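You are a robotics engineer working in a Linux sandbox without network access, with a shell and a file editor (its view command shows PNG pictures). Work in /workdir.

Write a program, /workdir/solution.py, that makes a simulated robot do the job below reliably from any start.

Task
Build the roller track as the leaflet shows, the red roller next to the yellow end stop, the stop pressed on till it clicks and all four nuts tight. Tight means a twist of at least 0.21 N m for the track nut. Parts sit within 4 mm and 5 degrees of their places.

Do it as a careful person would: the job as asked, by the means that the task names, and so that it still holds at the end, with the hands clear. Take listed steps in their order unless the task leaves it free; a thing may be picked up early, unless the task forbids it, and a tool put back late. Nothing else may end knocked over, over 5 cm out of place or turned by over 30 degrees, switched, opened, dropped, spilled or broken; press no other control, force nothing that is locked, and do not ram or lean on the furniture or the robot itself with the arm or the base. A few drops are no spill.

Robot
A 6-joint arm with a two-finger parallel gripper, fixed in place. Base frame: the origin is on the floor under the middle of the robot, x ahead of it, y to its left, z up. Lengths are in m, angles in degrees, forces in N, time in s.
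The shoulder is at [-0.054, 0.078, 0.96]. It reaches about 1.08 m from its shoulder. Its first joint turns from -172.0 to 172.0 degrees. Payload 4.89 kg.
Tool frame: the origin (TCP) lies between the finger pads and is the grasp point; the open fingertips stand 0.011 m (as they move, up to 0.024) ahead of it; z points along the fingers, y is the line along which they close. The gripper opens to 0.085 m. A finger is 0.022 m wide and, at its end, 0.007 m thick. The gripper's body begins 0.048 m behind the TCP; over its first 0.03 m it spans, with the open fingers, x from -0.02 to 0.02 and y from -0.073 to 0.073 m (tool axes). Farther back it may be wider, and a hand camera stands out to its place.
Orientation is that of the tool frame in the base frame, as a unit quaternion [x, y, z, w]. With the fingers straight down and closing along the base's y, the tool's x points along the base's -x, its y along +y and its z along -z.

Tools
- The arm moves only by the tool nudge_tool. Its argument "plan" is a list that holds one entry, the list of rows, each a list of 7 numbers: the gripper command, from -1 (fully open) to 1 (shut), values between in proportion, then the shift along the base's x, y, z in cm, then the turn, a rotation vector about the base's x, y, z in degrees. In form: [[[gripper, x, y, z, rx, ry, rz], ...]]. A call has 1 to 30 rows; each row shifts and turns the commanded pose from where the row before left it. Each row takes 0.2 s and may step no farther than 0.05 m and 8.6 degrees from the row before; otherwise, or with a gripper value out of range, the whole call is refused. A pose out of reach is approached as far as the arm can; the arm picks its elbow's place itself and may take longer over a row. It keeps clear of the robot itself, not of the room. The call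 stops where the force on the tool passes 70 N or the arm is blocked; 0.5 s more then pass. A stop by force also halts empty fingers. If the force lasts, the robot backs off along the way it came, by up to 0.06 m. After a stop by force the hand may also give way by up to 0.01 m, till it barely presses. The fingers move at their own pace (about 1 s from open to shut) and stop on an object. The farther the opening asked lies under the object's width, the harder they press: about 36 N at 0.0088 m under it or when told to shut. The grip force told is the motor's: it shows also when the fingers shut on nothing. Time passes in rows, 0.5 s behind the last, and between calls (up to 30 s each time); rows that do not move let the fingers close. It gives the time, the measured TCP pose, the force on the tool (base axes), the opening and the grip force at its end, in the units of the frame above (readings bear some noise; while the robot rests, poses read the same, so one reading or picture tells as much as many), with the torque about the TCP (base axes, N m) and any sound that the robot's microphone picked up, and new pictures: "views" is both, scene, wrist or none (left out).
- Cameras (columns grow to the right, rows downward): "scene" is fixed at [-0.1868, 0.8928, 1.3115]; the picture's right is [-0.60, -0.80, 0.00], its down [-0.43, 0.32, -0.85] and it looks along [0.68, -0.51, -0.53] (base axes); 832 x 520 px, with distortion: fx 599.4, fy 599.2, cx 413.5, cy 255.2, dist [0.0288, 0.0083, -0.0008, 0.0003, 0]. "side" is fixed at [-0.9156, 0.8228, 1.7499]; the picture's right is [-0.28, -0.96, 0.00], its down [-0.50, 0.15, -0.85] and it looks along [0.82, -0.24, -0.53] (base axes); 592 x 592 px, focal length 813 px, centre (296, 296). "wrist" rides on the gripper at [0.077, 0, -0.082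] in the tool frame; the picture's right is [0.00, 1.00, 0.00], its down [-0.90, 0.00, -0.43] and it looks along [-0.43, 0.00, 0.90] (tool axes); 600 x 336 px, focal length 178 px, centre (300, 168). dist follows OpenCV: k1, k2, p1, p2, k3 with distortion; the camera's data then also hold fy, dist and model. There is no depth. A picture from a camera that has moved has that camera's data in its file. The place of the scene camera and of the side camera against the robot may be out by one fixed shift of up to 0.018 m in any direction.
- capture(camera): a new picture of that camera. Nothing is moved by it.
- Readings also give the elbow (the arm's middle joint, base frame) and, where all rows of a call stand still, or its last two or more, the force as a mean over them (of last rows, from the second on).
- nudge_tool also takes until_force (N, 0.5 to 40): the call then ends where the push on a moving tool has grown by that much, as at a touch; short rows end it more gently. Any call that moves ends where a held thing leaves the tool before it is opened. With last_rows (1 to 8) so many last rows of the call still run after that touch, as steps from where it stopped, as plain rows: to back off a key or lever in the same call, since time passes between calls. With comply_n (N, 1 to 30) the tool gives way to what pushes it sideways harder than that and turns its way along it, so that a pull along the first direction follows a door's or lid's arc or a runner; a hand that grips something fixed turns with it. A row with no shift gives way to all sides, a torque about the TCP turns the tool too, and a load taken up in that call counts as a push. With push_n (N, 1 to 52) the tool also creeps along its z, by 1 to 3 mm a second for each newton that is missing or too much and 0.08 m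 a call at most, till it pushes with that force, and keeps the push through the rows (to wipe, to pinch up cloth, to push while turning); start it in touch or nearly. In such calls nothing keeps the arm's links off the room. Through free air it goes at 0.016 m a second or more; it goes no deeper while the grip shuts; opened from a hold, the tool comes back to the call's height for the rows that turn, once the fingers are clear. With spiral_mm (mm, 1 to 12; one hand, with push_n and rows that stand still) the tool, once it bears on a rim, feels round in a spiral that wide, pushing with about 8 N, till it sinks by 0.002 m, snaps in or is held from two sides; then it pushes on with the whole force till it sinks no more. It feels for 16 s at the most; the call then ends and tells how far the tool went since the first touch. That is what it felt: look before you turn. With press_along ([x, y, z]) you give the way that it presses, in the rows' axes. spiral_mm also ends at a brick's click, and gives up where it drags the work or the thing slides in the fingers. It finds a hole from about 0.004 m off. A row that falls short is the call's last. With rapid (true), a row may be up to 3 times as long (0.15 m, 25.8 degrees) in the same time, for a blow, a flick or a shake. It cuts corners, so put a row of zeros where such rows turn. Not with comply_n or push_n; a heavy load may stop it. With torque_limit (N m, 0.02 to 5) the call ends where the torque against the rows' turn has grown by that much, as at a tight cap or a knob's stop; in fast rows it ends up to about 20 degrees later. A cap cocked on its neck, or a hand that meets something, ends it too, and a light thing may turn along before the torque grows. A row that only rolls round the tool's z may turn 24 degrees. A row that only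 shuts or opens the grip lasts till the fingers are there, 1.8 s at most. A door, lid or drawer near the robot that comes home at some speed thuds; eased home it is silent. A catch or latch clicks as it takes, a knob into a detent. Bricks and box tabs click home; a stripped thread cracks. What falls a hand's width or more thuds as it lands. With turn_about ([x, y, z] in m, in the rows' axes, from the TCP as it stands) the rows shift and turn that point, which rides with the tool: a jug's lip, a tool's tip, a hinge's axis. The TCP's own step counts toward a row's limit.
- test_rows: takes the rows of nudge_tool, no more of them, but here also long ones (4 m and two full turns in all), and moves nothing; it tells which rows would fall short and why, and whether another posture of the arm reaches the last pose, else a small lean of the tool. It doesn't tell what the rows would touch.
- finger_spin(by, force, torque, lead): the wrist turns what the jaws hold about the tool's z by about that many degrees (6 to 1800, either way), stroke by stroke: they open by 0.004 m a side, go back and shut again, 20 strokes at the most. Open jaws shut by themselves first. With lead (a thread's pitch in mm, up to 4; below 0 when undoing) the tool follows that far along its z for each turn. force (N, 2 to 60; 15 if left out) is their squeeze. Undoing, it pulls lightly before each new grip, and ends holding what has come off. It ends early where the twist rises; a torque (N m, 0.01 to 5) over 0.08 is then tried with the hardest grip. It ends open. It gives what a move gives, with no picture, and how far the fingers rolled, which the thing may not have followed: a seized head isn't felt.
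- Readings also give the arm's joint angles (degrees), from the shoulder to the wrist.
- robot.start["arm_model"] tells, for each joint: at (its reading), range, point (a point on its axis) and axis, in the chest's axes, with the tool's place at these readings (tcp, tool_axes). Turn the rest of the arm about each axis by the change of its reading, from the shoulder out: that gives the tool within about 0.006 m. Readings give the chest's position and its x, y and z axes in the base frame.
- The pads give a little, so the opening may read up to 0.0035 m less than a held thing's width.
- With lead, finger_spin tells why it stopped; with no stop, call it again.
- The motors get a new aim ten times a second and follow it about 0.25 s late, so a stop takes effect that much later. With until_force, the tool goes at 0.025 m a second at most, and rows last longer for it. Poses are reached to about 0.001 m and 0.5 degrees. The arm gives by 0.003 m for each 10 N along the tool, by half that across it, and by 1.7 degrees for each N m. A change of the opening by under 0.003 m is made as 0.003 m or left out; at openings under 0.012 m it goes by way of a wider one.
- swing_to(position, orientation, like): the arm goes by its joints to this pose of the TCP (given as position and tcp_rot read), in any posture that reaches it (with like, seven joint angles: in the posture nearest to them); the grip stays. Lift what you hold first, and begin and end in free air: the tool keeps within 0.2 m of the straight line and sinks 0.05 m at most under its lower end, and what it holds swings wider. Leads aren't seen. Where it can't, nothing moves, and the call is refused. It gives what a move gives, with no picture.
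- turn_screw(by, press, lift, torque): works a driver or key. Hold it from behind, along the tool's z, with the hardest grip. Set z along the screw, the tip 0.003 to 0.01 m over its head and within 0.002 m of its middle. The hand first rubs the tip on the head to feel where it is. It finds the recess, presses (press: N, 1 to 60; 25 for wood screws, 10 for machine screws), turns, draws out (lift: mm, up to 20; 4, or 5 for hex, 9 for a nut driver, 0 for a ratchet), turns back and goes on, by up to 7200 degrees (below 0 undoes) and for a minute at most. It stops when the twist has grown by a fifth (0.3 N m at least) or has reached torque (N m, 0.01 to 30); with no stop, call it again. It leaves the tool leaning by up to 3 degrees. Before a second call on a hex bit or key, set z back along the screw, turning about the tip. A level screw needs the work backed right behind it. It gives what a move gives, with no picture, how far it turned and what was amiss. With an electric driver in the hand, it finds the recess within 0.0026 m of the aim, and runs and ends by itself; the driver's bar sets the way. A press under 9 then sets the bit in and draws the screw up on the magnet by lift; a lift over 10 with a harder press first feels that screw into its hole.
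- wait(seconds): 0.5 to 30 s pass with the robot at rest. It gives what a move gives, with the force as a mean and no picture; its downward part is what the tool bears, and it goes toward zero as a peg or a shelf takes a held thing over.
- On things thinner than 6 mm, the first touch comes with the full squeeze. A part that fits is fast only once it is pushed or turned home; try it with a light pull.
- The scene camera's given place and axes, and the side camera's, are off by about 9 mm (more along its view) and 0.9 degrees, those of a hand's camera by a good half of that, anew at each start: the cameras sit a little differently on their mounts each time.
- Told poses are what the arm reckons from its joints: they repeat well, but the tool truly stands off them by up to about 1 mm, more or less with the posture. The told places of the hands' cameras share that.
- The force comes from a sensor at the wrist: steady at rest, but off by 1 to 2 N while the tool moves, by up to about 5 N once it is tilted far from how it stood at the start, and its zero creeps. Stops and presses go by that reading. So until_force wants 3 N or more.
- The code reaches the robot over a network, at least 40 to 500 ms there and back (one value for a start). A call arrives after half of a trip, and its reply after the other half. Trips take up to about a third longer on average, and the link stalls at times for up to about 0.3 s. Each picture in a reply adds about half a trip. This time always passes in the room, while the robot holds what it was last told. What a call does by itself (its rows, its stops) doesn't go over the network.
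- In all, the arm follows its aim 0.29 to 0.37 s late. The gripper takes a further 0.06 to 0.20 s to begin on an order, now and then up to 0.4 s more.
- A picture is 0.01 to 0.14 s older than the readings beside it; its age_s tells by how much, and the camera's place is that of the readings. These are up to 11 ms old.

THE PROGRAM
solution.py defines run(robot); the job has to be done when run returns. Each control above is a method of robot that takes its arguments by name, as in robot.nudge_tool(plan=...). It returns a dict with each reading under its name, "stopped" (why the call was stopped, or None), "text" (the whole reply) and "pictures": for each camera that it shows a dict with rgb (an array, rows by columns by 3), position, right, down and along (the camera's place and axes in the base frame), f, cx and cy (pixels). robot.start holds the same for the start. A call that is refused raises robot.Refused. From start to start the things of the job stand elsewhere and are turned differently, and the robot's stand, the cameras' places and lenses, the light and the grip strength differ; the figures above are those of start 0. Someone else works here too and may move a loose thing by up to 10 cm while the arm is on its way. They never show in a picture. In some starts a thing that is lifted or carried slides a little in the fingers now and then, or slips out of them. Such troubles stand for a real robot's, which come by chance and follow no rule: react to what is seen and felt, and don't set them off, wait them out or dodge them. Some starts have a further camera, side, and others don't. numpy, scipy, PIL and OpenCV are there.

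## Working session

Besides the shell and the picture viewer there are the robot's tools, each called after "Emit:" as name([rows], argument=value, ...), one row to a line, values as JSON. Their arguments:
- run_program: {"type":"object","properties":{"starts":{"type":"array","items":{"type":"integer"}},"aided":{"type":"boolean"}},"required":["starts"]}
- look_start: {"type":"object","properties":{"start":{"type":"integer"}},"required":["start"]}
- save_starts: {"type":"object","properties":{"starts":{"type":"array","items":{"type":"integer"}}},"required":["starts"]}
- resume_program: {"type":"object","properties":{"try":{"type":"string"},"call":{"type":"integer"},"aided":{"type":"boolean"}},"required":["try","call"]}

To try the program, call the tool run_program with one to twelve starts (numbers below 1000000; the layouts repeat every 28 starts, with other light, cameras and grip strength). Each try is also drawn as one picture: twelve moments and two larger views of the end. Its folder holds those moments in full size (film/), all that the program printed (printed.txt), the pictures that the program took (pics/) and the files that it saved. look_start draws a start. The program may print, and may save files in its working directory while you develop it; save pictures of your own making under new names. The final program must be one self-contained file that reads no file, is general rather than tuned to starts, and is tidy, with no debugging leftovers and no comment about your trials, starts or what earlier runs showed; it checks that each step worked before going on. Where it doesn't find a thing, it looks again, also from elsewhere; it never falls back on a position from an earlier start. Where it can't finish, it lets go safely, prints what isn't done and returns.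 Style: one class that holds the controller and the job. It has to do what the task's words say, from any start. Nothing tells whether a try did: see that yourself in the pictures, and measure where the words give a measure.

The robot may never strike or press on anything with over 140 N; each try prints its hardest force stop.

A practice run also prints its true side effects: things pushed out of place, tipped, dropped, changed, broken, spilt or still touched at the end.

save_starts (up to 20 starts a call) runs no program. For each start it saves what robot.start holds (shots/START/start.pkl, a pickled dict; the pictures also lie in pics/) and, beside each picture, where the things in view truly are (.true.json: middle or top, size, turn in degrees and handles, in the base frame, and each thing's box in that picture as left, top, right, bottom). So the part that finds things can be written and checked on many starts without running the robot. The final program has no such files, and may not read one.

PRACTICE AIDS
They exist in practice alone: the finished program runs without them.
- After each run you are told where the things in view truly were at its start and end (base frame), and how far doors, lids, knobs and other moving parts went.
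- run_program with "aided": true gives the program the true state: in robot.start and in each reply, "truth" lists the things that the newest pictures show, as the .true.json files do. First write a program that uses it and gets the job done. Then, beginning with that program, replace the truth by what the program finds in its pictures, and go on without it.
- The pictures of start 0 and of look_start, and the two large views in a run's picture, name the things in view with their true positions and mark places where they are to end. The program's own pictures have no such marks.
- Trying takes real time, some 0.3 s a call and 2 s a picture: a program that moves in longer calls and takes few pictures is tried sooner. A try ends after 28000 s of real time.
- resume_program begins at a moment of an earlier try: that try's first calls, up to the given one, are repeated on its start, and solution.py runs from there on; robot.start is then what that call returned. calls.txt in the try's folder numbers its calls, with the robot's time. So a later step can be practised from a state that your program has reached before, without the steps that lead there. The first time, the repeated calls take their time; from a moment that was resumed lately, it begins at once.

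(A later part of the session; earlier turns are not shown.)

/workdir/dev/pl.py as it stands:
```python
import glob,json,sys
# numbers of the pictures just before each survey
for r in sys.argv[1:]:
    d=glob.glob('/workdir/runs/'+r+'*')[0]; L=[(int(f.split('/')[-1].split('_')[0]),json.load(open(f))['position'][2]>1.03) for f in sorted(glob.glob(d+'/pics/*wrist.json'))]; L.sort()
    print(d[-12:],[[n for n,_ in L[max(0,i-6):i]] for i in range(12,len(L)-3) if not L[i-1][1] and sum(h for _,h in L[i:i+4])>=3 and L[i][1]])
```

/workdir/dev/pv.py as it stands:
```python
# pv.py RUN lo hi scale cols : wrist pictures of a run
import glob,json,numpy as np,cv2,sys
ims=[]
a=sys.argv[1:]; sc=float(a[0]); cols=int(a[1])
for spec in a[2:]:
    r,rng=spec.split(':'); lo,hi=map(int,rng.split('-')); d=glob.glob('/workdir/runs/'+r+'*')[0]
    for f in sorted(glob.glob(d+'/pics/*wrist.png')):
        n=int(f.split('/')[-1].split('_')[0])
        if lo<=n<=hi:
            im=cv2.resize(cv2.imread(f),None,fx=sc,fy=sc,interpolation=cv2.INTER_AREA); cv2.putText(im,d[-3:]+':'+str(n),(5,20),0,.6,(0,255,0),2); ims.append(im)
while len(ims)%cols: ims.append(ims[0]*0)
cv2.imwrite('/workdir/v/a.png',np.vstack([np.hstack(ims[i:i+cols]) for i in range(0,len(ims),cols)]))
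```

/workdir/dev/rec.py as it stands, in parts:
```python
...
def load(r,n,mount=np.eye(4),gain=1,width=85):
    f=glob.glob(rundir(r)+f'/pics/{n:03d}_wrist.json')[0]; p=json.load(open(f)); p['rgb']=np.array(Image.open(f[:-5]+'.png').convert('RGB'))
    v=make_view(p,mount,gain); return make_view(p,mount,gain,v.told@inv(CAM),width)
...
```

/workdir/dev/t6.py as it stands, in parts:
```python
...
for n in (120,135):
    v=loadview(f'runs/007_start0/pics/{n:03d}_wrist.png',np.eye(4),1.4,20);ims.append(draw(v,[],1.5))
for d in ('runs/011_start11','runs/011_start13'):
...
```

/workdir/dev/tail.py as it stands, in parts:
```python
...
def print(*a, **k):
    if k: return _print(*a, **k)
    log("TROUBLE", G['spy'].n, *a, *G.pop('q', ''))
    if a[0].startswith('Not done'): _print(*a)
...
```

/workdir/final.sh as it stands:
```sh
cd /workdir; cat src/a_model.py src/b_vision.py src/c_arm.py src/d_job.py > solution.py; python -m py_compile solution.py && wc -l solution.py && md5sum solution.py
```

```bash
cd /workdir && sh final.sh && md5sum cand11.py && cp -r src src_bak14
```

```text
1839 solution.py
9b4a59d785ac98700bd8736a21f98112  solution.py
9b4a59d785ac98700bd8736a21f98112  cand11.py
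```

Emit:
run_program(starts=[346,347,348,349,350,351,352,353,354,355,356,361])

```text
start 346: the program ran to its end; ended at 1337 s after 571 calls; force stops 0; side effects: none; picture: runs/054_start346/film.png
truly, at the start (base frame, m): track bed middle [0.684, 0.5, 0.769], turned -39.0 degrees; side rail middle [0.842, 0.268, 0.755], turned 53.0 degrees; keeper bar middle [0.866, 0.194, 0.755], turned 45.0 degrees; side rail middle [0.96, 0.09, 0.755], turned -121.0 degrees; keeper bar middle [0.906, 0.155, 0.755], turned 45.0 degrees; track roller middle [0.374, 0.651, 0.76], turned -31.0 degrees; track roller middle [0.411, 0.629, 0.76], turned -31.0 degrees; track roller middle [0.447, 0.607, 0.76], turned -31.0 degrees; track roller middle [0.263, 0.717, 0.76], turned -31.0 degrees; track roller middle [0.3, 0.695, 0.76], turned -31.0 degrees; brake roller middle [0.337, 0.673, 0.76], turned -31.0 degrees; track nut middle [0.435, 0.449, 0.748], turned -26.0 degrees; track nut middle [0.362, 0.429, 0.748], turned -157.0 degrees; track nut middle [0.473, 0.405, 0.748], turned 69.0 degrees; track nut middle [0.565, 0.401, 0.748], turned -108.0 degrees; end stop middle [0.611, 0.313, 0.749], turned -7.0 degrees
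truly, at the end (base frame, m): track bed middle [0.67, 0.484, 0.769], turned -39.0 degrees; side rail middle [0.615, 0.415, 0.763], turned -39.0 degrees; keeper bar middle [0.725, 0.552, 0.781], turned -39.0 degrees; side rail middle [0.725, 0.552, 0.763], turned 141.0 degrees; keeper bar middle [0.615, 0.416, 0.781], turned -39.0 degrees; track roller middle [0.654, 0.498, 0.772], turned -39.0 degrees; track roller middle [0.62, 0.525, 0.772], turned -39.0 degrees; track roller middle [0.587, 0.552, 0.772], turned -39.0 degrees; track roller middle [0.72, 0.443, 0.772], turned -39.0 degrees; track roller middle [0.687, 0.471, 0.772], turned -39.0 degrees; brake roller middle [0.754, 0.416, 0.772], turned -39.0 degrees; track nut middle [0.509, 0.501, 0.792], turned 170.0 degrees; track nut middle [0.831, 0.466, 0.792], turned -152.0 degrees; track nut middle [0.62, 0.638, 0.792], turned -153.0 degrees; track nut middle [0.72, 0.33, 0.792], turned -152.0 degrees; end stop middle [0.78, 0.395, 0.779], turned 141.0 degrees
Fitting a nut: the nut did not get tight.
Fitting a stop: the stop slipped out of the fingers.

start 347: the program ran to its end; ended at 2460 s after 931 calls; force stops 0; side effects: none; picture: runs/054_start347/film.png
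truly, at the start (base frame, m): track bed middle [0.901, -0.15, 0.769], turned -93.0 degrees; side rail middle [0.891, -0.366, 0.755], turned -4.0 degrees; keeper bar middle [0.951, -0.503, 0.755], turned -18.0 degrees; side rail middle [0.871, -0.417, 0.755], turned 1.0 degrees; keeper bar middle [0.934, -0.556, 0.755], turned -18.0 degrees; track roller middle [0.913, 0.174, 0.76], turned -90.0 degrees; track roller middle [0.913, 0.131, 0.76], turned -90.0 degrees; track roller middle [0.913, 0.088, 0.76], turned -90.0 degrees; track roller middle [0.913, 0.303, 0.76], turned -90.0 degrees; track roller middle [0.913, 0.26, 0.76], turned -90.0 degrees; brake roller middle [0.913, 0.217, 0.76], turned -90.0 degrees; track nut middle [0.729, -0.051, 0.748], turned -75.0 degrees; track nut middle [0.687, 0.062, 0.748], turned 42.0 degrees; track nut middle [0.743, 0.002, 0.748], turned -46.0 degrees; track nut middle [0.719, -0.142, 0.748], turned -118.0 degrees; end stop middle [0.701, -0.261, 0.749], turned -25.0 degrees
truly, at the end (base frame, m): track bed middle [0.83, -0.145, 0.769], turned -92.0 degrees; side rail middle [0.741, -0.141, 0.763], turned -92.0 degrees; keeper bar middle [0.918, -0.148, 0.781], turned -92.0 degrees; side rail middle [0.918, -0.147, 0.763], turned -92.0 degrees; keeper bar middle [0.742, -0.141, 0.781], turned -92.0 degrees; track roller middle [0.831, -0.122, 0.772], turned -92.0 degrees; track roller middle [0.834, -0.079, 0.772], turned -92.0 degrees; track roller middle [0.834, -0.037, 0.772], turned -92.0 degrees; track roller middle [0.827, -0.209, 0.772], turned -92.0 degrees; track roller middle [0.829, -0.165, 0.772], turned -92.0 degrees; brake roller middle [0.827, -0.251, 0.772], turned -92.0 degrees; track nut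 middle [0.922, -0.012, 0.792], turned -118.0 degrees; track nut middle [0.747, -0.006, 0.792], turned -129.0 degrees; track nut middle [0.913, -0.284, 0.792], turned 158.0 degrees; track nut middle [0.737, -0.278, 0.792], turned 180.0 degrees; end stop middle [0.825, -0.286, 0.779], turned 88.0 degrees
Fitting a rail: something is in the way to the stop.
Fitting a roller: the roller slipped out of the fingers.
Fitting a bar: the bar hangs askew in the fingers.
Fitting a bar: the bar does not go in.
Fitting a bar: the bar does not go in.
Fitting a bar: the bar slipped out of the fingers.
Fitting a bar: the bar does not go in.
Fitting a bar: the bar does not go in.

start 348: the program ran to its end; ended at 1324 s after 533 calls; force stops 0; side effects: none; picture: runs/054_start348/film.png
truly, at the start (base frame, m): track bed middle [0.686, 0.572, 0.769], turned -39.0 degrees; side rail middle [0.761, 0.338, 0.755], turned 38.0 degrees; keeper bar middle [0.923, 0.315, 0.755], turned 38.0 degrees; side rail middle [0.82, 0.309, 0.755], turned 46.0 degrees; keeper bar middle [0.957, 0.271, 0.755], turned 38.0 degrees; track roller middle [0.457, 0.809, 0.76], turned -51.0 degrees; track roller middle [0.484, 0.776, 0.76], turned -51.0 degrees; track roller middle [0.511, 0.742, 0.76], turned -51.0 degrees; track roller middle [0.376, 0.909, 0.76], turned -51.0 degrees; track roller middle [0.403, 0.876, 0.76], turned -51.0 degrees; brake roller middle [0.43, 0.843, 0.76], turned -51.0 degrees; track nut middle [0.41, 0.524, 0.748], turned -78.0 degrees; track nut middle [0.46, 0.559, 0.748], turned 109.0 degrees; track nut middle [0.481, 0.45, 0.748], turned -61.0 degrees; track nut middle [0.516, 0.489, 0.748], turned -146.0 degrees; end stop middle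 [0.6, 0.333, 0.749], turned -107.0 degrees
truly, at the end (base frame, m): track bed middle [0.641, 0.527, 0.769], turned -39.0 degrees; side rail middle [0.585, 0.458, 0.763], turned -39.0 degrees; keeper bar middle [0.696, 0.596, 0.781], turned -39.0 degrees; side rail middle [0.696, 0.596, 0.763], turned -39.0 degrees; keeper bar middle [0.585, 0.459, 0.781], turned -39.0 degrees; track roller middle [0.625, 0.542, 0.772], turned -39.0 degrees; track roller middle [0.59, 0.569, 0.772], turned -39.0 degrees; track roller middle [0.557, 0.595, 0.772], turned -39.0 degrees; track roller middle [0.69, 0.487, 0.772], turned -39.0 degrees; track roller middle [0.656, 0.513, 0.772], turned -39.0 degrees; brake roller middle [0.724, 0.459, 0.772], turned -39.0 degrees; track nut middle [0.48, 0.544, 0.792], turned 109.0 degrees; track nut middle [0.802, 0.51, 0.792], turned -53.0 degrees; track nut middle [0.591, 0.681, 0.792], turned 66.0 degrees; track nut middle [0.691, 0.373, 0.792], turned -23.0 degrees; end stop middle [0.75, 0.438, 0.779], turned 141.0 degrees

start 349: the program ran to its end; ended at 1277 s after 505 calls; force stops 0; side effects: none; picture: runs/054_start349/film.png
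truly, at the start (base frame, m): track bed middle [0.63, 0.58, 0.769], turned 138.0 degrees; side rail middle [0.765, 0.409, 0.755], turned -135.0 degrees; keeper bar middle [0.812, 0.269, 0.755], turned 55.0 degrees; side rail middle [0.794, 0.344, 0.755], turned 46.0 degrees; keeper bar middle [0.857, 0.237, 0.755], turned 55.0 degrees; track roller middle [0.401, 0.83, 0.76], turned -62.0 degrees; track roller middle [0.421, 0.792, 0.76], turned -62.0 degrees; track roller middle [0.441, 0.754, 0.76], turned -62.0 degrees; track roller middle [0.34, 0.944, 0.76], turned -62.0 degrees; track roller middle [0.36, 0.906, 0.76], turned -62.0 degrees; brake roller middle [0.38, 0.868, 0.76], turned -62.0 degrees; track nut middle [0.311, 0.591, 0.748], turned -136.0 degrees; track nut middle [0.51, 0.443, 0.748], turned -119.0 degrees; track nut middle [0.42, 0.481, 0.748], turned 63.0 degrees; track nut middle [0.492, 0.387, 0.748], turned 62.0 degrees; end stop middle [0.572, 0.344, 0.749], turned 35.0 degrees
truly, at the end (base frame, m): track bed middle [0.615, 0.566, 0.769], turned 139.0 degrees; side rail middle [0.558, 0.498, 0.763], turned 139.0 degrees; keeper bar middle [0.673, 0.633, 0.781], turned -40.0 degrees; side rail middle [0.673, 0.632, 0.763], turned -40.0 degrees; keeper bar middle [0.558, 0.499, 0.781], turned -41.0 degrees; track roller middle [0.632, 0.55, 0.772], turned -41.0 degrees; track roller middle [0.664, 0.523, 0.772], turned -41.0 degrees; track roller middle [0.698, 0.496, 0.772], turned -40.0 degrees; track roller middle [0.566, 0.607, 0.772], turned -41.0 degrees; track roller middle [0.599, 0.578, 0.772], turned -41.0 degrees; brake roller middle [0.535, 0.636, 0.772], turned -41.0 degrees; track nut middle [0.455, 0.587, 0.792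], turned -140.0 degrees; track nut middle [0.776, 0.544, 0.792], turned -102.0 degrees; track nut middle [0.661, 0.41, 0.792], turned 11.0 degrees; track nut middle [0.569, 0.721, 0.792], turned -175.0 degrees; end stop middle [0.508, 0.657, 0.779], turned 140.0 degrees

start 350: the program ran to its end; ended at 1179 s after 504 calls; force stops 0; side effects: none; picture: runs/054_start350/film.png
truly, at the start (base frame, m): track bed middle [0.719, 0.503, 0.769], turned -51.0 degrees; side rail middle [0.863, 0.346, 0.755], turned 48.0 degrees; keeper bar middle [0.966, 0.251, 0.755], turned 37.0 degrees; side rail middle [0.88, 0.284, 0.755], turned 44.0 degrees; keeper bar middle [1.0, 0.206, 0.755], turned 37.0 degrees; track roller middle [0.475, 0.705, 0.76], turned -59.0 degrees; track roller middle [0.497, 0.668, 0.76], turned -59.0 degrees; track roller middle [0.519, 0.631, 0.76], turned -59.0 degrees; track roller middle [0.409, 0.815, 0.76], turned -59.0 degrees; track roller middle [0.431, 0.778, 0.76], turned -59.0 degrees; brake roller middle [0.453, 0.742, 0.76], turned -59.0 degrees; track nut middle [0.572, 0.422, 0.748], turned 112.0 degrees; track nut middle [0.525, 0.478, 0.748], turned -51.0 degrees; track nut middle [0.427, 0.452, 0.748], turned 100.0 degrees; track nut middle [0.503, 0.4, 0.748], turned -172.0 degrees; end stop middle [0.614, 0.321, 0.749], turned -67.0 degrees
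truly, at the end (base frame, m): track bed middle [0.694, 0.495, 0.769], turned -52.0 degrees; side rail middle [0.624, 0.441, 0.763], turned -52.0 degrees; keeper bar middle [0.763, 0.549, 0.781], turned -52.0 degrees; side rail middle [0.763, 0.549, 0.763], turned -52.0 degrees; keeper bar middle [0.625, 0.441, 0.781], turned -52.0 degrees; track roller middle [0.682, 0.512, 0.772], turned -52.0 degrees; track roller middle [0.653, 0.546, 0.772], turned -52.0 degrees; track roller middle [0.628, 0.58, 0.772], turned -52.0 degrees; track roller middle [0.733, 0.445, 0.772], turned -52.0 degrees; track roller middle [0.708, 0.478, 0.772], turned -52.0 degrees; brake roller middle [0.761, 0.411, 0.772], turned -52.0 degrees; track nut middle [0.541, 0.547, 0.792], turned -56.0 degrees; track nut middle [0.68, 0.656, 0.792], turned 65.0 degrees; track nut middle [0.847, 0.442, 0.792], turned 110.0 degrees; track nut middle [0.709, 0.333, 0.792], turned 121.0 degrees; end stop middle [0.781, 0.384, 0.779], turned -52.0 degrees

start 351: the program ran to its end; ended at 1365 s after 505 calls; force stops 0; side effects: none; picture: runs/054_start351/film.png
truly, at the start (base frame, m): track bed middle [0.64, 0.461, 0.769], turned 138.0 degrees; side rail middle [0.91, 0.033, 0.755], turned 39.0 degrees; keeper bar middle [0.853, 0.203, 0.755], turned 63.0 degrees; side rail middle [0.742, 0.227, 0.755], turned 45.0 degrees; keeper bar middle [0.903, 0.177, 0.755], turned 63.0 degrees; track roller middle [0.387, 0.743, 0.76], turned -45.0 degrees; track roller middle [0.418, 0.713, 0.76], turned -45.0 degrees; track roller middle [0.448, 0.683, 0.76], turned -45.0 degrees; track roller middle [0.295, 0.834, 0.76], turned -45.0 degrees; track roller middle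 [0.326, 0.804, 0.76], turned -45.0 degrees; brake roller middle [0.357, 0.774, 0.76], turned -45.0 degrees; track nut middle [0.365, 0.493, 0.748], turned -130.0 degrees; track nut middle [0.32, 0.447, 0.748], turned 110.0 degrees; track nut middle [0.413, 0.434, 0.748], turned -10.0 degrees; track nut middle [0.542, 0.29, 0.748], turned 115.0 degrees; end stop middle [0.576, 0.202, 0.749], turned -90.0 degrees
truly, at the end (base frame, m): track bed middle [0.639, 0.461, 0.769], turned 138.0 degrees; side rail middle [0.698, 0.526, 0.763], turned -42.0 degrees; keeper bar middle [0.698, 0.526, 0.781], turned -42.0 degrees; side rail middle [0.582, 0.395, 0.763], turned -42.0 degrees; keeper bar middle [0.581, 0.396, 0.781], turned -42.0 degrees; track roller middle [0.656, 0.447, 0.772], turned -41.0 degrees; track roller middle [0.688, 0.418, 0.772], turned -42.0 degrees; track roller middle [0.721, 0.389, 0.772], turned -42.0 degrees; track roller middle [0.624, 0.475, 0.772], turned -42.0 degrees; track roller middle [0.591, 0.504, 0.772], turned -42.0 degrees; brake roller middle [0.559, 0.532, 0.772], turned -42.0 degrees; track nut middle [0.596, 0.617, 0.792], turned -5.0 degrees; track nut middle [0.479, 0.485, 0.792], turned -70.0 degrees; track nut middle [0.799, 0.436, 0.792], turned 2.0 degrees; track nut middle [0.682, 0.305, 0.792], turned 67.0 degrees; end stop middle [0.534, 0.555, 0.779], turned -41.0 degrees

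start 352: the program ran to its end; ended at 1179 s after 505 calls; force stops 0; side effects: none; picture: runs/054_start352/film.png
truly, at the start (base frame, m): track bed middle [0.644, 0.496, 0.769], turned -47.0 degrees; side rail middle [0.734, 0.31, 0.755], turned 46.0 degrees; keeper bar middle [0.884, 0.248, 0.755], turned 46.0 degrees; side rail middle [0.766, 0.24, 0.755], turned 43.0 degrees; keeper bar middle [0.924, 0.209, 0.755], turned 46.0 degrees; track roller middle [0.415, 0.719, 0.76], turned -76.0 degrees; track roller middle [0.425, 0.677, 0.76], turned -76.0 degrees; track roller middle [0.436, 0.635, 0.76], turned -76.0 degrees; track roller middle [0.383, 0.844, 0.76], turned -76.0 degrees; track roller middle [0.394, 0.802, 0.76], turned -76.0 degrees; brake roller middle [0.404, 0.76, 0.76], turned -76.0 degrees; track nut middle [0.35, 0.486, 0.748], turned -65.0 degrees; track nut middle [0.422, 0.483, 0.748], turned -127.0 degrees; track nut middle [0.477, 0.413, 0.748], turned -151.0 degrees; track nut middle [0.468, 0.335, 0.748], turned -129.0 degrees; end stop middle [0.559, 0.352, 0.749], turned 51.0 degrees
truly, at the end (base frame, m): track bed middle [0.644, 0.496, 0.769], turned -47.0 degrees; side rail middle [0.579, 0.437, 0.763], turned -47.0 degrees; keeper bar middle [0.708, 0.556, 0.781], turned -47.0 degrees; side rail middle [0.708, 0.556, 0.763], turned -47.0 degrees; keeper bar middle [0.579, 0.436, 0.781], turned -47.0 degrees; track roller middle [0.63, 0.513, 0.772], turned -47.0 degrees; track roller middle [0.599, 0.544, 0.772], turned -47.0 degrees; track roller middle [0.571, 0.576, 0.772], turned -48.0 degrees; track roller middle [0.687, 0.45, 0.772], turned -47.0 degrees; track roller middle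 [0.658, 0.481, 0.772], turned -47.0 degrees; brake roller middle [0.716, 0.418, 0.772], turned -47.0 degrees; track nut middle [0.671, 0.336, 0.792], turned 55.0 degrees; track nut middle [0.487, 0.536, 0.792], turned 61.0 degrees; track nut middle [0.616, 0.656, 0.792], turned -31.0 degrees; track nut middle [0.801, 0.456, 0.792], turned -128.0 degrees; end stop middle [0.74, 0.392, 0.779], turned -47.0 degrees
Fitting a rail: the rail slipped out of the fingers.

start 353: the program ran to its end; ended at 1276 s after 574 calls; force stops 0; side effects: none; picture: runs/054_start353/film.png
truly, at the start (base frame, m): track bed middle [0.931, -0.092, 0.769], turned -82.0 degrees; side rail middle [0.873, -0.314, 0.755], turned -3.0 degrees; keeper bar middle [0.906, -0.474, 0.755], turned -12.0 degrees; side rail middle [0.858, -0.362, 0.755], turned -1.0 degrees; keeper bar middle [0.894, -0.529, 0.755], turned -12.0 degrees; track roller middle [0.818, 0.25, 0.76], turned -61.0 degrees; track roller middle [0.839, 0.213, 0.76], turned -61.0 degrees; track roller middle [0.86, 0.175, 0.76], turned -61.0 degrees; track roller middle [0.755, 0.363, 0.76], turned -61.0 degrees; track roller middle [0.776, 0.325, 0.76], turned -61.0 degrees; brake roller middle [0.797, 0.288, 0.76], turned -61.0 degrees; track nut middle [0.726, 0.069, 0.748], turned -96.0 degrees; track nut middle [0.752, 0.013, 0.748], turned -80.0 degrees; track nut middle [0.739, -0.058, 0.748], turned 13.0 degrees; track nut middle [0.707, -0.128, 0.748], turned -81.0 degrees; end stop middle [0.7, -0.237, 0.749], turned 150.0 degrees
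truly, at the end (base frame, m): track bed middle [0.822, -0.122, 0.769], turned -82.0 degrees; side rail middle [0.734, -0.134, 0.763], turned -82.0 degrees; keeper bar middle [0.908, -0.111, 0.781], turned -82.0 degrees; side rail middle [0.909, -0.109, 0.763], turned -82.0 degrees; keeper bar middle [0.735, -0.134, 0.781], turned -82.0 degrees; track roller middle [0.819, -0.101, 0.772], turned -82.0 degrees; track roller middle [0.813, -0.057, 0.772], turned -82.0 degrees; track roller middle [0.807, -0.015, 0.772], turned -82.0 degrees; track roller middle [0.831, -0.185, 0.772], turned -82.0 degrees; track roller middle [0.825, -0.142, 0.772], turned -82.0 degrees; brake roller middle [0.836, -0.227, 0.772], turned -82.0 degrees; track nut middle [0.89, 0.025, 0.792], turned 31.0 degrees; track nut middle [0.716, 0.0, 0.792], turned 120.0 degrees; track nut middle [0.928, -0.245, 0.792], turned -142.0 degrees; track nut middle [0.753, -0.269, 0.792], turned -138.0 degrees; end stop middle [0.841, -0.262, 0.779], turned 98.0 degrees
Fitting a rail: the fingers did not shut on the nut.

start 354: the program ran to its end; ended at 1188 s after 543 calls; force stops 0; side effects: none; picture: runs/054_start354/film.png
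truly, at the start (base frame, m): track bed middle [0.909, -0.083, 0.769], turned -88.0 degrees; side rail middle [0.894, -0.276, 0.755], turned -1.0 degrees; keeper bar middle [0.899, -0.432, 0.755], turned 2.0 degrees; side rail middle [0.913, -0.343, 0.755], turned 3.0 degrees; keeper bar middle [0.901, -0.488, 0.755], turned 2.0 degrees; track roller middle [0.909, 0.25, 0.76], turned -82.0 degrees; track roller middle [0.915, 0.207, 0.76], turned -82.0 degrees; track roller middle [0.921, 0.165, 0.76], turned -82.0 degrees; track roller middle [0.891, 0.378, 0.76], turned -82.0 degrees; track roller middle [0.897, 0.335, 0.76], turned -82.0 degrees; brake roller middle [0.903, 0.293, 0.76], turned -82.0 degrees; track nut middle [0.745, 0.016, 0.748], turned -67.0 degrees; track nut middle [0.691, 0.112, 0.748], turned -119.0 degrees; track nut middle [0.73, -0.099, 0.748], turned 84.0 degrees; track nut middle [0.746, -0.043, 0.748], turned 21.0 degrees; end stop middle [0.691, -0.265, 0.749], turned -8.0 degrees
truly, at the end (base frame, m): track bed middle [0.851, -0.061, 0.769], turned -89.0 degrees; side rail middle [0.762, -0.063, 0.763], turned -89.0 degrees; keeper bar middle [0.939, -0.06, 0.781], turned -89.0 degrees; side rail middle [0.938, -0.059, 0.763], turned -89.0 degrees; keeper bar middle [0.762, -0.064, 0.781], turned -89.0 degrees; track roller middle [0.849, -0.04, 0.772], turned -89.0 degrees; track roller middle [0.85, 0.004, 0.772], turned -89.0 degrees; track roller middle [0.849, 0.046, 0.772], turned -89.0 degrees; track roller middle [0.852, -0.125, 0.772], turned -89.0 degrees; track roller middle [0.851, -0.082, 0.772], turned -89.0 degrees; brake roller middle [0.853, -0.169, 0.772], turned -89.0 degrees; track nut middle [0.936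, 0.076, 0.792], turned -110.0 degrees; track nut middle [0.76, 0.073, 0.792], turned 62.0 degrees; track nut middle [0.941, -0.196, 0.792], turned 83.0 degrees; track nut middle [0.765, -0.199, 0.792], turned -48.0 degrees; end stop middle [0.854, -0.202, 0.779], turned 91.0 degrees

start 355: the program ran to its end; ended at 1114 s after 503 calls; force stops 0; side effects: none; picture: runs/054_start355/film.png
truly, at the start (base frame, m): track bed middle [0.75, 0.403, 0.769], turned -47.0 degrees; side rail middle [0.833, 0.17, 0.755], turned 44.0 degrees; keeper bar middle [1.019, 0.145, 0.755], turned 58.0 degrees; side rail middle [0.884, 0.157, 0.755], turned 43.0 degrees; keeper bar middle [1.066, 0.115, 0.755], turned 58.0 degrees; track roller middle [0.535, 0.626, 0.76], turned -57.0 degrees; track roller middle [0.558, 0.59, 0.76], turned -57.0 degrees; track roller middle [0.581, 0.554, 0.76], turned -57.0 degrees; track roller middle [0.465, 0.734, 0.76], turned -57.0 degrees; track roller middle [0.488, 0.698, 0.76], turned -57.0 degrees; brake roller middle [0.512, 0.662, 0.76], turned -57.0 degrees; track nut middle [0.512, 0.433, 0.748], turned -49.0 degrees; track nut middle [0.535, 0.318, 0.748], turned 69.0 degrees; track nut middle [0.593, 0.23, 0.748], turned -42.0 degrees; track nut middle [0.671, 0.275, 0.748], turned -72.0 degrees; end stop middle [0.693, 0.164, 0.749], turned 128.0 degrees
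truly, at the end (base frame, m): track bed middle [0.735, 0.389, 0.769], turned -47.0 degrees; side rail middle [0.67, 0.329, 0.763], turned -47.0 degrees; keeper bar middle [0.799, 0.449, 0.781], turned -47.0 degrees; side rail middle [0.798, 0.45, 0.763], turned -47.0 degrees; keeper bar middle [0.671, 0.328, 0.781], turned -47.0 degrees; track roller middle [0.719, 0.405, 0.772], turned -47.0 degrees; track roller middle [0.689, 0.436, 0.772], turned -47.0 degrees; track roller middle [0.66, 0.468, 0.772], turned -47.0 degrees; track roller middle [0.777, 0.343, 0.772], turned -47.0 degrees; track roller middle [0.749, 0.374, 0.772], turned -47.0 degrees; brake roller middle [0.807, 0.311, 0.772], turned -47.0 degrees; track nut middle [0.577, 0.428, 0.792], turned 137.0 degrees; track nut middle [0.764, 0.23, 0.792], turned 21.0 degrees; track nut middle [0.892, 0.35, 0.792], turned -46.0 degrees; track nut middle [0.706, 0.549, 0.792], turned 45.0 degrees; end stop middle [0.831, 0.287, 0.779], turned -47.0 degrees

start 356: the program ran to its end; ended at 1338 s after 552 calls; force stops 0; side effects: none; picture: runs/054_start356/film.png
truly, at the start (base frame, m): track bed middle [0.923, -0.216, 0.769], turned 92.0 degrees; side rail middle [0.849, -0.41, 0.755], turned -3.0 degrees; keeper bar middle [0.871, -0.543, 0.755], turned -8.0 degrees; side rail middle [0.825, -0.468, 0.755], turned 2.0 degrees; keeper bar middle [0.863, -0.599, 0.755], turned -8.0 degrees; track roller middle [0.901, 0.137, 0.76], turned -124.0 degrees; track roller middle [0.877, 0.101, 0.76], turned -124.0 degrees; track roller middle [0.853, 0.066, 0.76], turned -124.0 degrees; track roller middle [0.972, 0.245, 0.76], turned -124.0 degrees; track roller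 middle [0.948, 0.209, 0.76], turned -124.0 degrees; brake roller middle [0.925, 0.173, 0.76], turned -124.0 degrees; track nut middle [0.755, -0.061, 0.748], turned -68.0 degrees; track nut middle [0.695, 0.031, 0.748], turned -171.0 degrees; track nut middle [0.717, -0.11, 0.748], turned -176.0 degrees; track nut middle [0.717, -0.213, 0.748], turned -15.0 degrees; end stop middle [0.773, -0.29, 0.771], turned 2.0 degrees
truly, at the end (base frame, m): track bed middle [0.797, -0.219, 0.769], turned 92.0 degrees; side rail middle [0.708, -0.223, 0.763], turned -88.0 degrees; keeper bar middle [0.886, -0.216, 0.781], turned -88.0 degrees; side rail middle [0.885, -0.216, 0.763], turned -88.0 degrees; keeper bar middle [0.709, -0.223, 0.781], turned -88.0 degrees; track roller middle [0.797, -0.241, 0.772], turned -88.0 degrees; track roller middle [0.8, -0.284, 0.772], turned -88.0 degrees; track roller middle [0.801, -0.327, 0.772], turned -88.0 degrees; track roller middle [0.793, -0.154, 0.772], turned -88.0 degrees; track roller middle [0.796, -0.199, 0.772], turned -88.0 degrees; brake roller middle [0.793, -0.112, 0.772], turned -88.0 degrees; track nut middle [0.704, -0.086, 0.792], turned 111.0 degrees; track nut middle [0.88, -0.08, 0.792], turned -43.0 degrees; track nut middle [0.714, -0.358, 0.792], turned 119.0 degrees; track nut middle [0.89, -0.352, 0.792], turned 2.0 degrees; end stop middle [0.792, -0.078, 0.779], turned 92.0 degrees
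Fitting a rail: the stop slipped out of the fingers.
Fitting a nut: the nut slipped out of the fingers.
Fitting a stop: the stop slipped out of the fingers.

start 361: the program ran to its end; ended at 1321 s after 552 calls; force stops 0; side effects: none; picture: runs/054_start361/film.png
truly, at the start (base frame, m): track bed middle [0.929, -0.077, 0.769], turned -93.0 degrees; side rail middle [0.891, -0.308, 0.755], turned 4.0 degrees; keeper bar middle [0.903, -0.46, 0.755], turned -4.0 degrees; side rail middle [0.922, -0.367, 0.755], turned -4.0 degrees; keeper bar middle [0.898, -0.516, 0.755], turned -4.0 degrees; track roller middle [0.859, 0.236, 0.76], turned -100.0 degrees; track roller middle [0.852, 0.193, 0.76], turned -100.0 degrees; track roller middle [0.845, 0.151, 0.76], turned -100.0 degrees; track roller middle [0.88, 0.363, 0.76], turned -100.0 degrees; track roller middle [0.873, 0.32, 0.76], turned -100.0 degrees; brake roller middle [0.866, 0.278, 0.76], turned -100.0 degrees; track nut middle [0.773, 0.033, 0.748], turned -103.0 degrees; track nut middle [0.705, 0.063, 0.748], turned -117.0 degrees; track nut middle [0.736, -0.08, 0.748], turned 104.0 degrees; track nut middle [0.708, -0.021, 0.748], turned -112.0 degrees; end stop middle [0.702, -0.194, 0.749], turned -61.0 degrees
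truly, at the end (base frame, m): track bed middle [0.855, -0.072, 0.769], turned -93.0 degrees; side rail middle [0.768, -0.067, 0.763], turned -93.0 degrees; keeper bar middle [0.943, -0.076, 0.781], turned -93.0 degrees; side rail middle [0.944, -0.076, 0.763], turned -93.0 degrees; keeper bar middle [0.768, -0.068, 0.781], turned -93.0 degrees; track roller middle [0.857, -0.051, 0.772], turned -93.0 degrees; track roller middle [0.86, -0.006, 0.772], turned -93.0 degrees; track roller middle [0.861, 0.036, 0.772], turned -93.0 degrees; track roller middle [0.852, -0.135, 0.772], turned -93.0 degrees; track roller middle [0.854, -0.092, 0.772], turned -93.0 degrees; brake roller middle [0.851, -0.179, 0.772], turned -93.0 degrees; track nut middle [0.936, -0.212, 0.792], turned 86.0 degrees; track nut middle [0.95, 0.059, 0.792], turned 10.0 degrees; track nut middle [0.761, -0.203, 0.792], turned 42.0 degrees; track nut middle [0.775, 0.068, 0.792], turned 67.0 degrees; end stop middle [0.848, -0.213, 0.779], turned -93.0 degrees
Fitting a bar: the bar slipped out of the fingers.
```

```bash
cd /workdir && cat > /tmp/meas.py <<'EOF'
import numpy as np
# bed(x,y,turn); rails; bars; rollers; red; nuts; stop   (mm, from the true end places of run 054)
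R={
346:((670,484,-39),[(615,415),(725,552)],[(725,552),(615,416)],[(654,498),(620,525),(587,552),(720,443),(687,471)],(754,416),[(509,501),(831,466),(620,638),(720,330)],(780,395)),
347:((830,-145,-92),[(741,-141),(918,-147)],[(918,-148),(742,-141)],[(831,-122),(834,-79),(834,-37),(827,-209),(829,-165)],(827,-251),[(922,-12),(747,-6),(913,-284),(737,-278)],(825,-286)),
348:((641,527,-39),[(585,458),(696,596)],[(696,596),(585,459)],[(625,542),(590,569),(557,595),(690,487),(656,513)],(724,459),[(480,544),(802,510),(591,681),(691,373)],(750,438)),
349:((615,566,139),[(558,498),(673,632)],[(673,633),(558,499)],[(632,550),(664,523),(698,496),(566,607),(599,578)],(535,636),[(455,587),(776,544),(661,410),(569,721)],(508,657)),
350:((694,495,-52),[(624,441),(763,549)],[(763,549),(625,441)],[(682,512),(653,546),(628,580),(733,445),(708,478)],(761,411),[(541,547),(680,656),(847,442),(709,333)],(781,384)),
351:((639,461,138),[(698,526),(582,395)],[(698,526),(581,396)],[(656,447),(688,418),(721,389),(624,475),(591,504)],(559,532),[(596,617),(479,485),(799,436),(682,305)],(534,555)),
352:((644,496,-47),[(579,437),(708,556)],[(708,556),(579,436)],[(630,513),(599,544),(571,576),(687,450),(658,481)],(716,418),[(671,336),(487,536),(616,656),(801,456)],(740,392)),
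353:((822,-122,-82),[(734,-134),(909,-109)],[(908,-111),(735,-134)],[(819,-101),(813,-57),(807,-15),(831,-185),(825,-142)],(836,-227),[(890,25),(716,0),(928,-245),(753,-269)],(841,-262)),
354:((851,-61,-89),[(762,-63),(938,-59)],[(939,-60),(762,-64)],[(849,-40),(850,4),(849,46),(852,-125),(851,-82)],(853,-169),[(936,76),(760,73),(941,-196),(765,-199)],(854,-202)),
355:((735,389,-47),[(670,329),(798,450)],[(799,449),(671,328)],[(719,405),(689,436),(660,468),(777,343),(749,374)],(807,311),[(577,428),(764,230),(892,350),(706,549)],(831,287)),
356:((797,-219,92),[(708,-223),(885,-216)],[(886,-216),(709,-223)],[(797,-241),(800,-284),(801,-327),(793,-154),(796,-199)],(793,-112),[(704,-86),(880,-80),(714,-358),(890,-352)],(792,-78)),
361:((855,-72,-93),[(768,-67),(944,-76)],[(943,-76),(768,-68)],[(857,-51),(860,-6),(861,36),(852,-135),(854,-92)],(851,-179),[(936,-212),(950,59),(761,-203),(775,68)],(848,-213))}
slots=43*(np.arange(6)-2.5)
seats=[[(0,-88),(0,88)]]*2+[[(x,0) for x in slots[:5]],[(slots[5],0)],[(x,y) for x in(-136,136) for y in(-88,88)],[(141,0)]]
for n,(bed,*G) in R.items():
    a=np.radians(bed[2]); M=np.array([[np.cos(a),np.sin(a)],[-np.sin(a),np.cos(a)]]); out=[]
    for g,s in zip(G,seats):
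        L=(np.array(g,float).reshape(-1,2)-bed[:2])@M.T; D=np.linalg.norm(L[:,None]-np.array(s)[None],axis=2)
        assert len(set(D.argmin(1)))==len(s); out.append(round(float(D.min(1).max()),1))
    print(n,out)
EOF
python /tmp/meas.py; python dev/pl.py 054_start347 | cut -c1-700
```

```text
346 [0.7, 0.5, 0.9, 0.6, 0.8, 0.5]
347 [1.4, 0.9, 2.3, 1.6, 0.7, 0.1]
348 [0.9, 0.7, 1.8, 0.6, 0.3, 0.6]
349 [1.7, 0.9, 2.1, 1.2, 1.8, 1.6]
350 [0.7, 0.4, 1.3, 1.1, 1.0, 0.2]
351 [2.0, 1.0, 2.1, 0.9, 1.6, 0.4]
352 [1.2, 0.6, 1.5, 1.5, 1.5, 0.9]
353 [0.9, 1.7, 1.3, 1.7, 0.8, 0.7]
354 [1.1, 1.8, 1.7, 0.5, 0.8, 0.5]
355 [1.7, 1.0, 2.3, 1.5, 1.0, 1.1]
356 [1.4, 1.1, 1.8, 0.5, 0.3, 0.1]
361 [1.3, 1.1, 2.3, 1.7, 1.0, 0.4]
054_start347 [[47, 53, 55, 59, 62, 63], [212, 222, 223, 227, 230, 233], [322, 325, 328, 330, 338, 341], [433, 438, 441, 443, 448, 451], [502, 507, 510, 512, 520, 524], [535, 536, 537, 538, 539, 541], [588, 594, 597, 599, 607, 610], [661, 667, 670, 672, 677, 680], [851, 885, 888, 890, 897, 898]]
```

View /workdir/runs/054_start347/film.png

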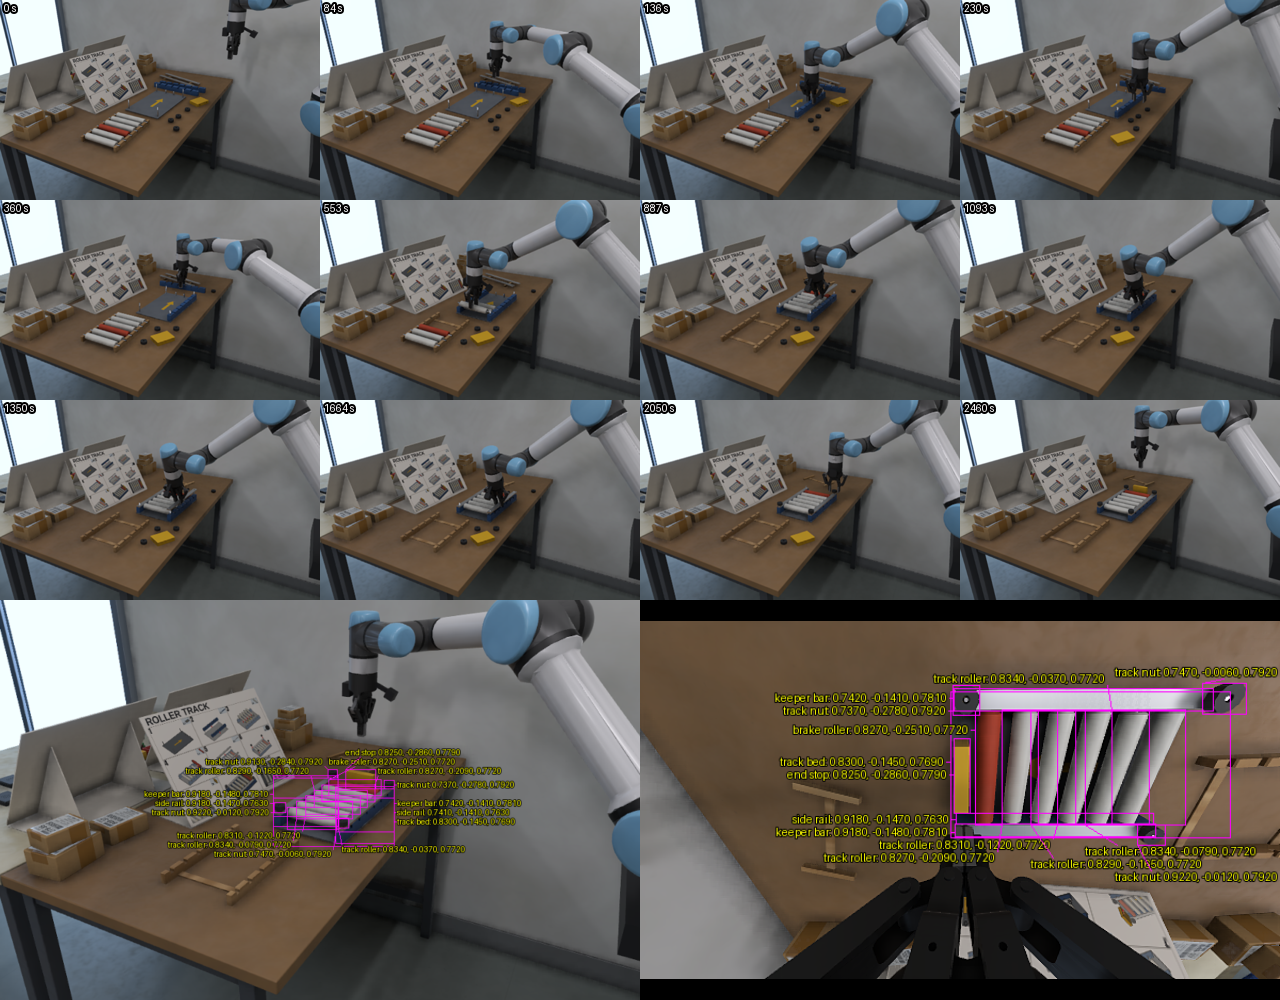

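```bash
cd /workdir && python dev/pv.py 0.62 4 054_start347:322-341 054_start347:360-415 && ls runs/054_start347/pics | grep png | sed 's/_wrist.png//' | awk '$1>300 && $1<745' | tr '\n' ' '
```

```text
302 303 306 309 311 321 322 325 328 330 338 341 351 352 354 355 356 358 359 366 370 371 376 379 383 385 400 407 411 412 417 420 422 427 430 433 438 441 443 448 451 463 464 465 466 467 469 477 480 481 486 489 491 496 500 502 507 510 512 520 524 535 536 537 538 539 541 549 550 551 552 553 555 556 563 566 567 573 576 578 583 586 588 594 597 599 607 610 621 622 623 624 625 627 628 636 639 640 646 649 651 656 659 661 667 670 672 677 680 691 692 693 694 695 698 705 708 709 714 717 719 724 727 732 734 
```

View /workdir/v/a.png

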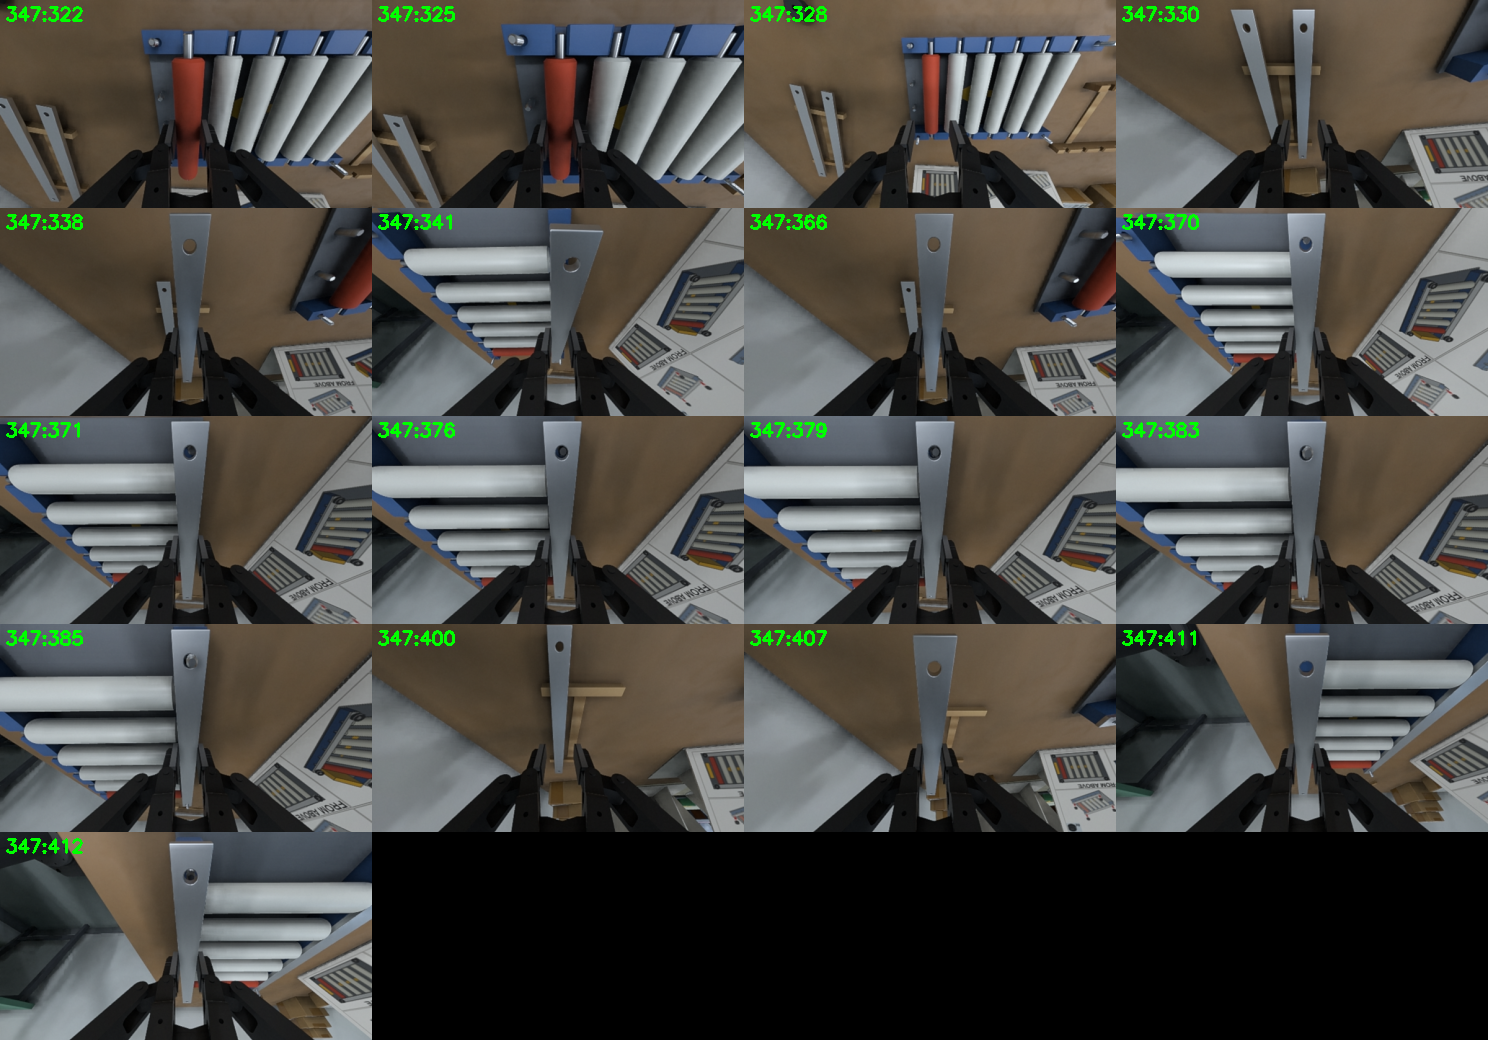

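```bash
cd /workdir && python dev/pv.py 0.62 4 054_start347:417-430 054_start347:469-489 054_start347:556-576 054_start347:628-646 054_start347:698-717 && python - <<'EOF'
import json,glob,numpy as np
for n in (330,338,370,371,376,379,400,407,411,412,417,420,422,427,469,477,480,481,486,489,556,563,566,567,573,628,636,639,640,646,698,705,708,709,714,717,719):
    j=json.load(open(f'/workdir/runs/054_start347/pics/{n}_wrist.json')); a=np.array(j['along']); 
    print(n,j['position'],round(np.degrees(np.arcsin(-a[2])),1),round(np.degrees(np.arctan2(a[1],a[0])),1),end=' | ')
EOF
```

```text
330 [0.8114, -0.4571, 0.8889] 50.6 -17.8 | 338 [0.7376, -0.4561, 0.9135] 51.0 -17.4 | 370 [0.9246, -0.0035, 0.9114] 50.8 -92.4 | 371 [0.9242, -0.0049, 0.8856] 50.6 -92.7 | 376 [0.9251, -0.0058, 0.8772] 50.6 -92.5 | 379 [0.9244, -0.0055, 0.875] 50.7 -92.1 | 400 [0.7855, -0.5078, 0.8762] 43.7 -17.9 | 407 [0.7285, -0.5088, 0.9011] 43.6 -17.5 | 411 [0.7486, 0.0133, 0.8979] 43.3 -92.8 | 412 [0.7511, 0.0179, 0.8728] 43.3 -92.8 | 417 [0.7517, 0.018, 0.8675] 43.3 -93.3 | 420 [0.7512, 0.018, 0.8674] 43.3 -93.3 | 422 [0.7518, 0.017, 0.8751] 43.5 -93.8 | 427 [0.7504, 0.0174, 0.867] 43.0 -93.1 | 469 [0.7862, -0.5069, 0.8765] 43.7 -17.8 | 477 [0.7292, -0.5085, 0.9006] 43.7 -17.8 | 480 [0.75, 0.0126, 0.8976] 43.3 -92.7 | 481 [0.7507, 0.0174, 0.8737] 43.6 -93.3 | 486 [0.7511, 0.0176, 0.8678] 43.4 -93.2 | 489 [0.7509, 0.0176, 0.8678] 43.4 -93.2 | 556 [0.7784, -0.5011, 0.8765] 43.7 -18.7 | 563 [0.7301, -0.5006, 0.9014] 43.8 -19.2 | 566 [0.7495, 0.0146, 0.899] 43.7 -92.9 | 567 [0.7523, 0.0172, 0.8733] 43.8 -93.4 | 573 [0.7514, 0.0185, 0.8677] 43.7 -93.4 | 628 [0.7793, -0.4981, 0.8766] 43.9 -19.5 | 636 [0.7299, -0.4982, 0.9008] 43.8 -19.8 | 639 [0.7494, 0.0149, 0.8966] 43.5 -93.0 | 640 [0.7511, 0.0176, 0.8719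] 43.6 -93.2 | 646 [0.7511, 0.0171, 0.8669] 43.6 -93.5 | 698 [0.7844, -0.4987, 0.8915] 51.0 -19.5 | 705 [0.7301, -0.4971, 0.9006] 43.8 -20.1 | 708 [0.7512, 0.0131, 0.8963] 43.3 -93.3 | 709 [0.7506, 0.0142, 0.8715] 43.3 -93.3 | 714 [0.7511, 0.0136, 0.8633] 43.3 -93.6 | 717 [0.7509, 0.0134, 0.8606] 43.5 -93.6 | 719 [0.7487, 0.0124, 0.8781] 45.7 -92.8 | 
```

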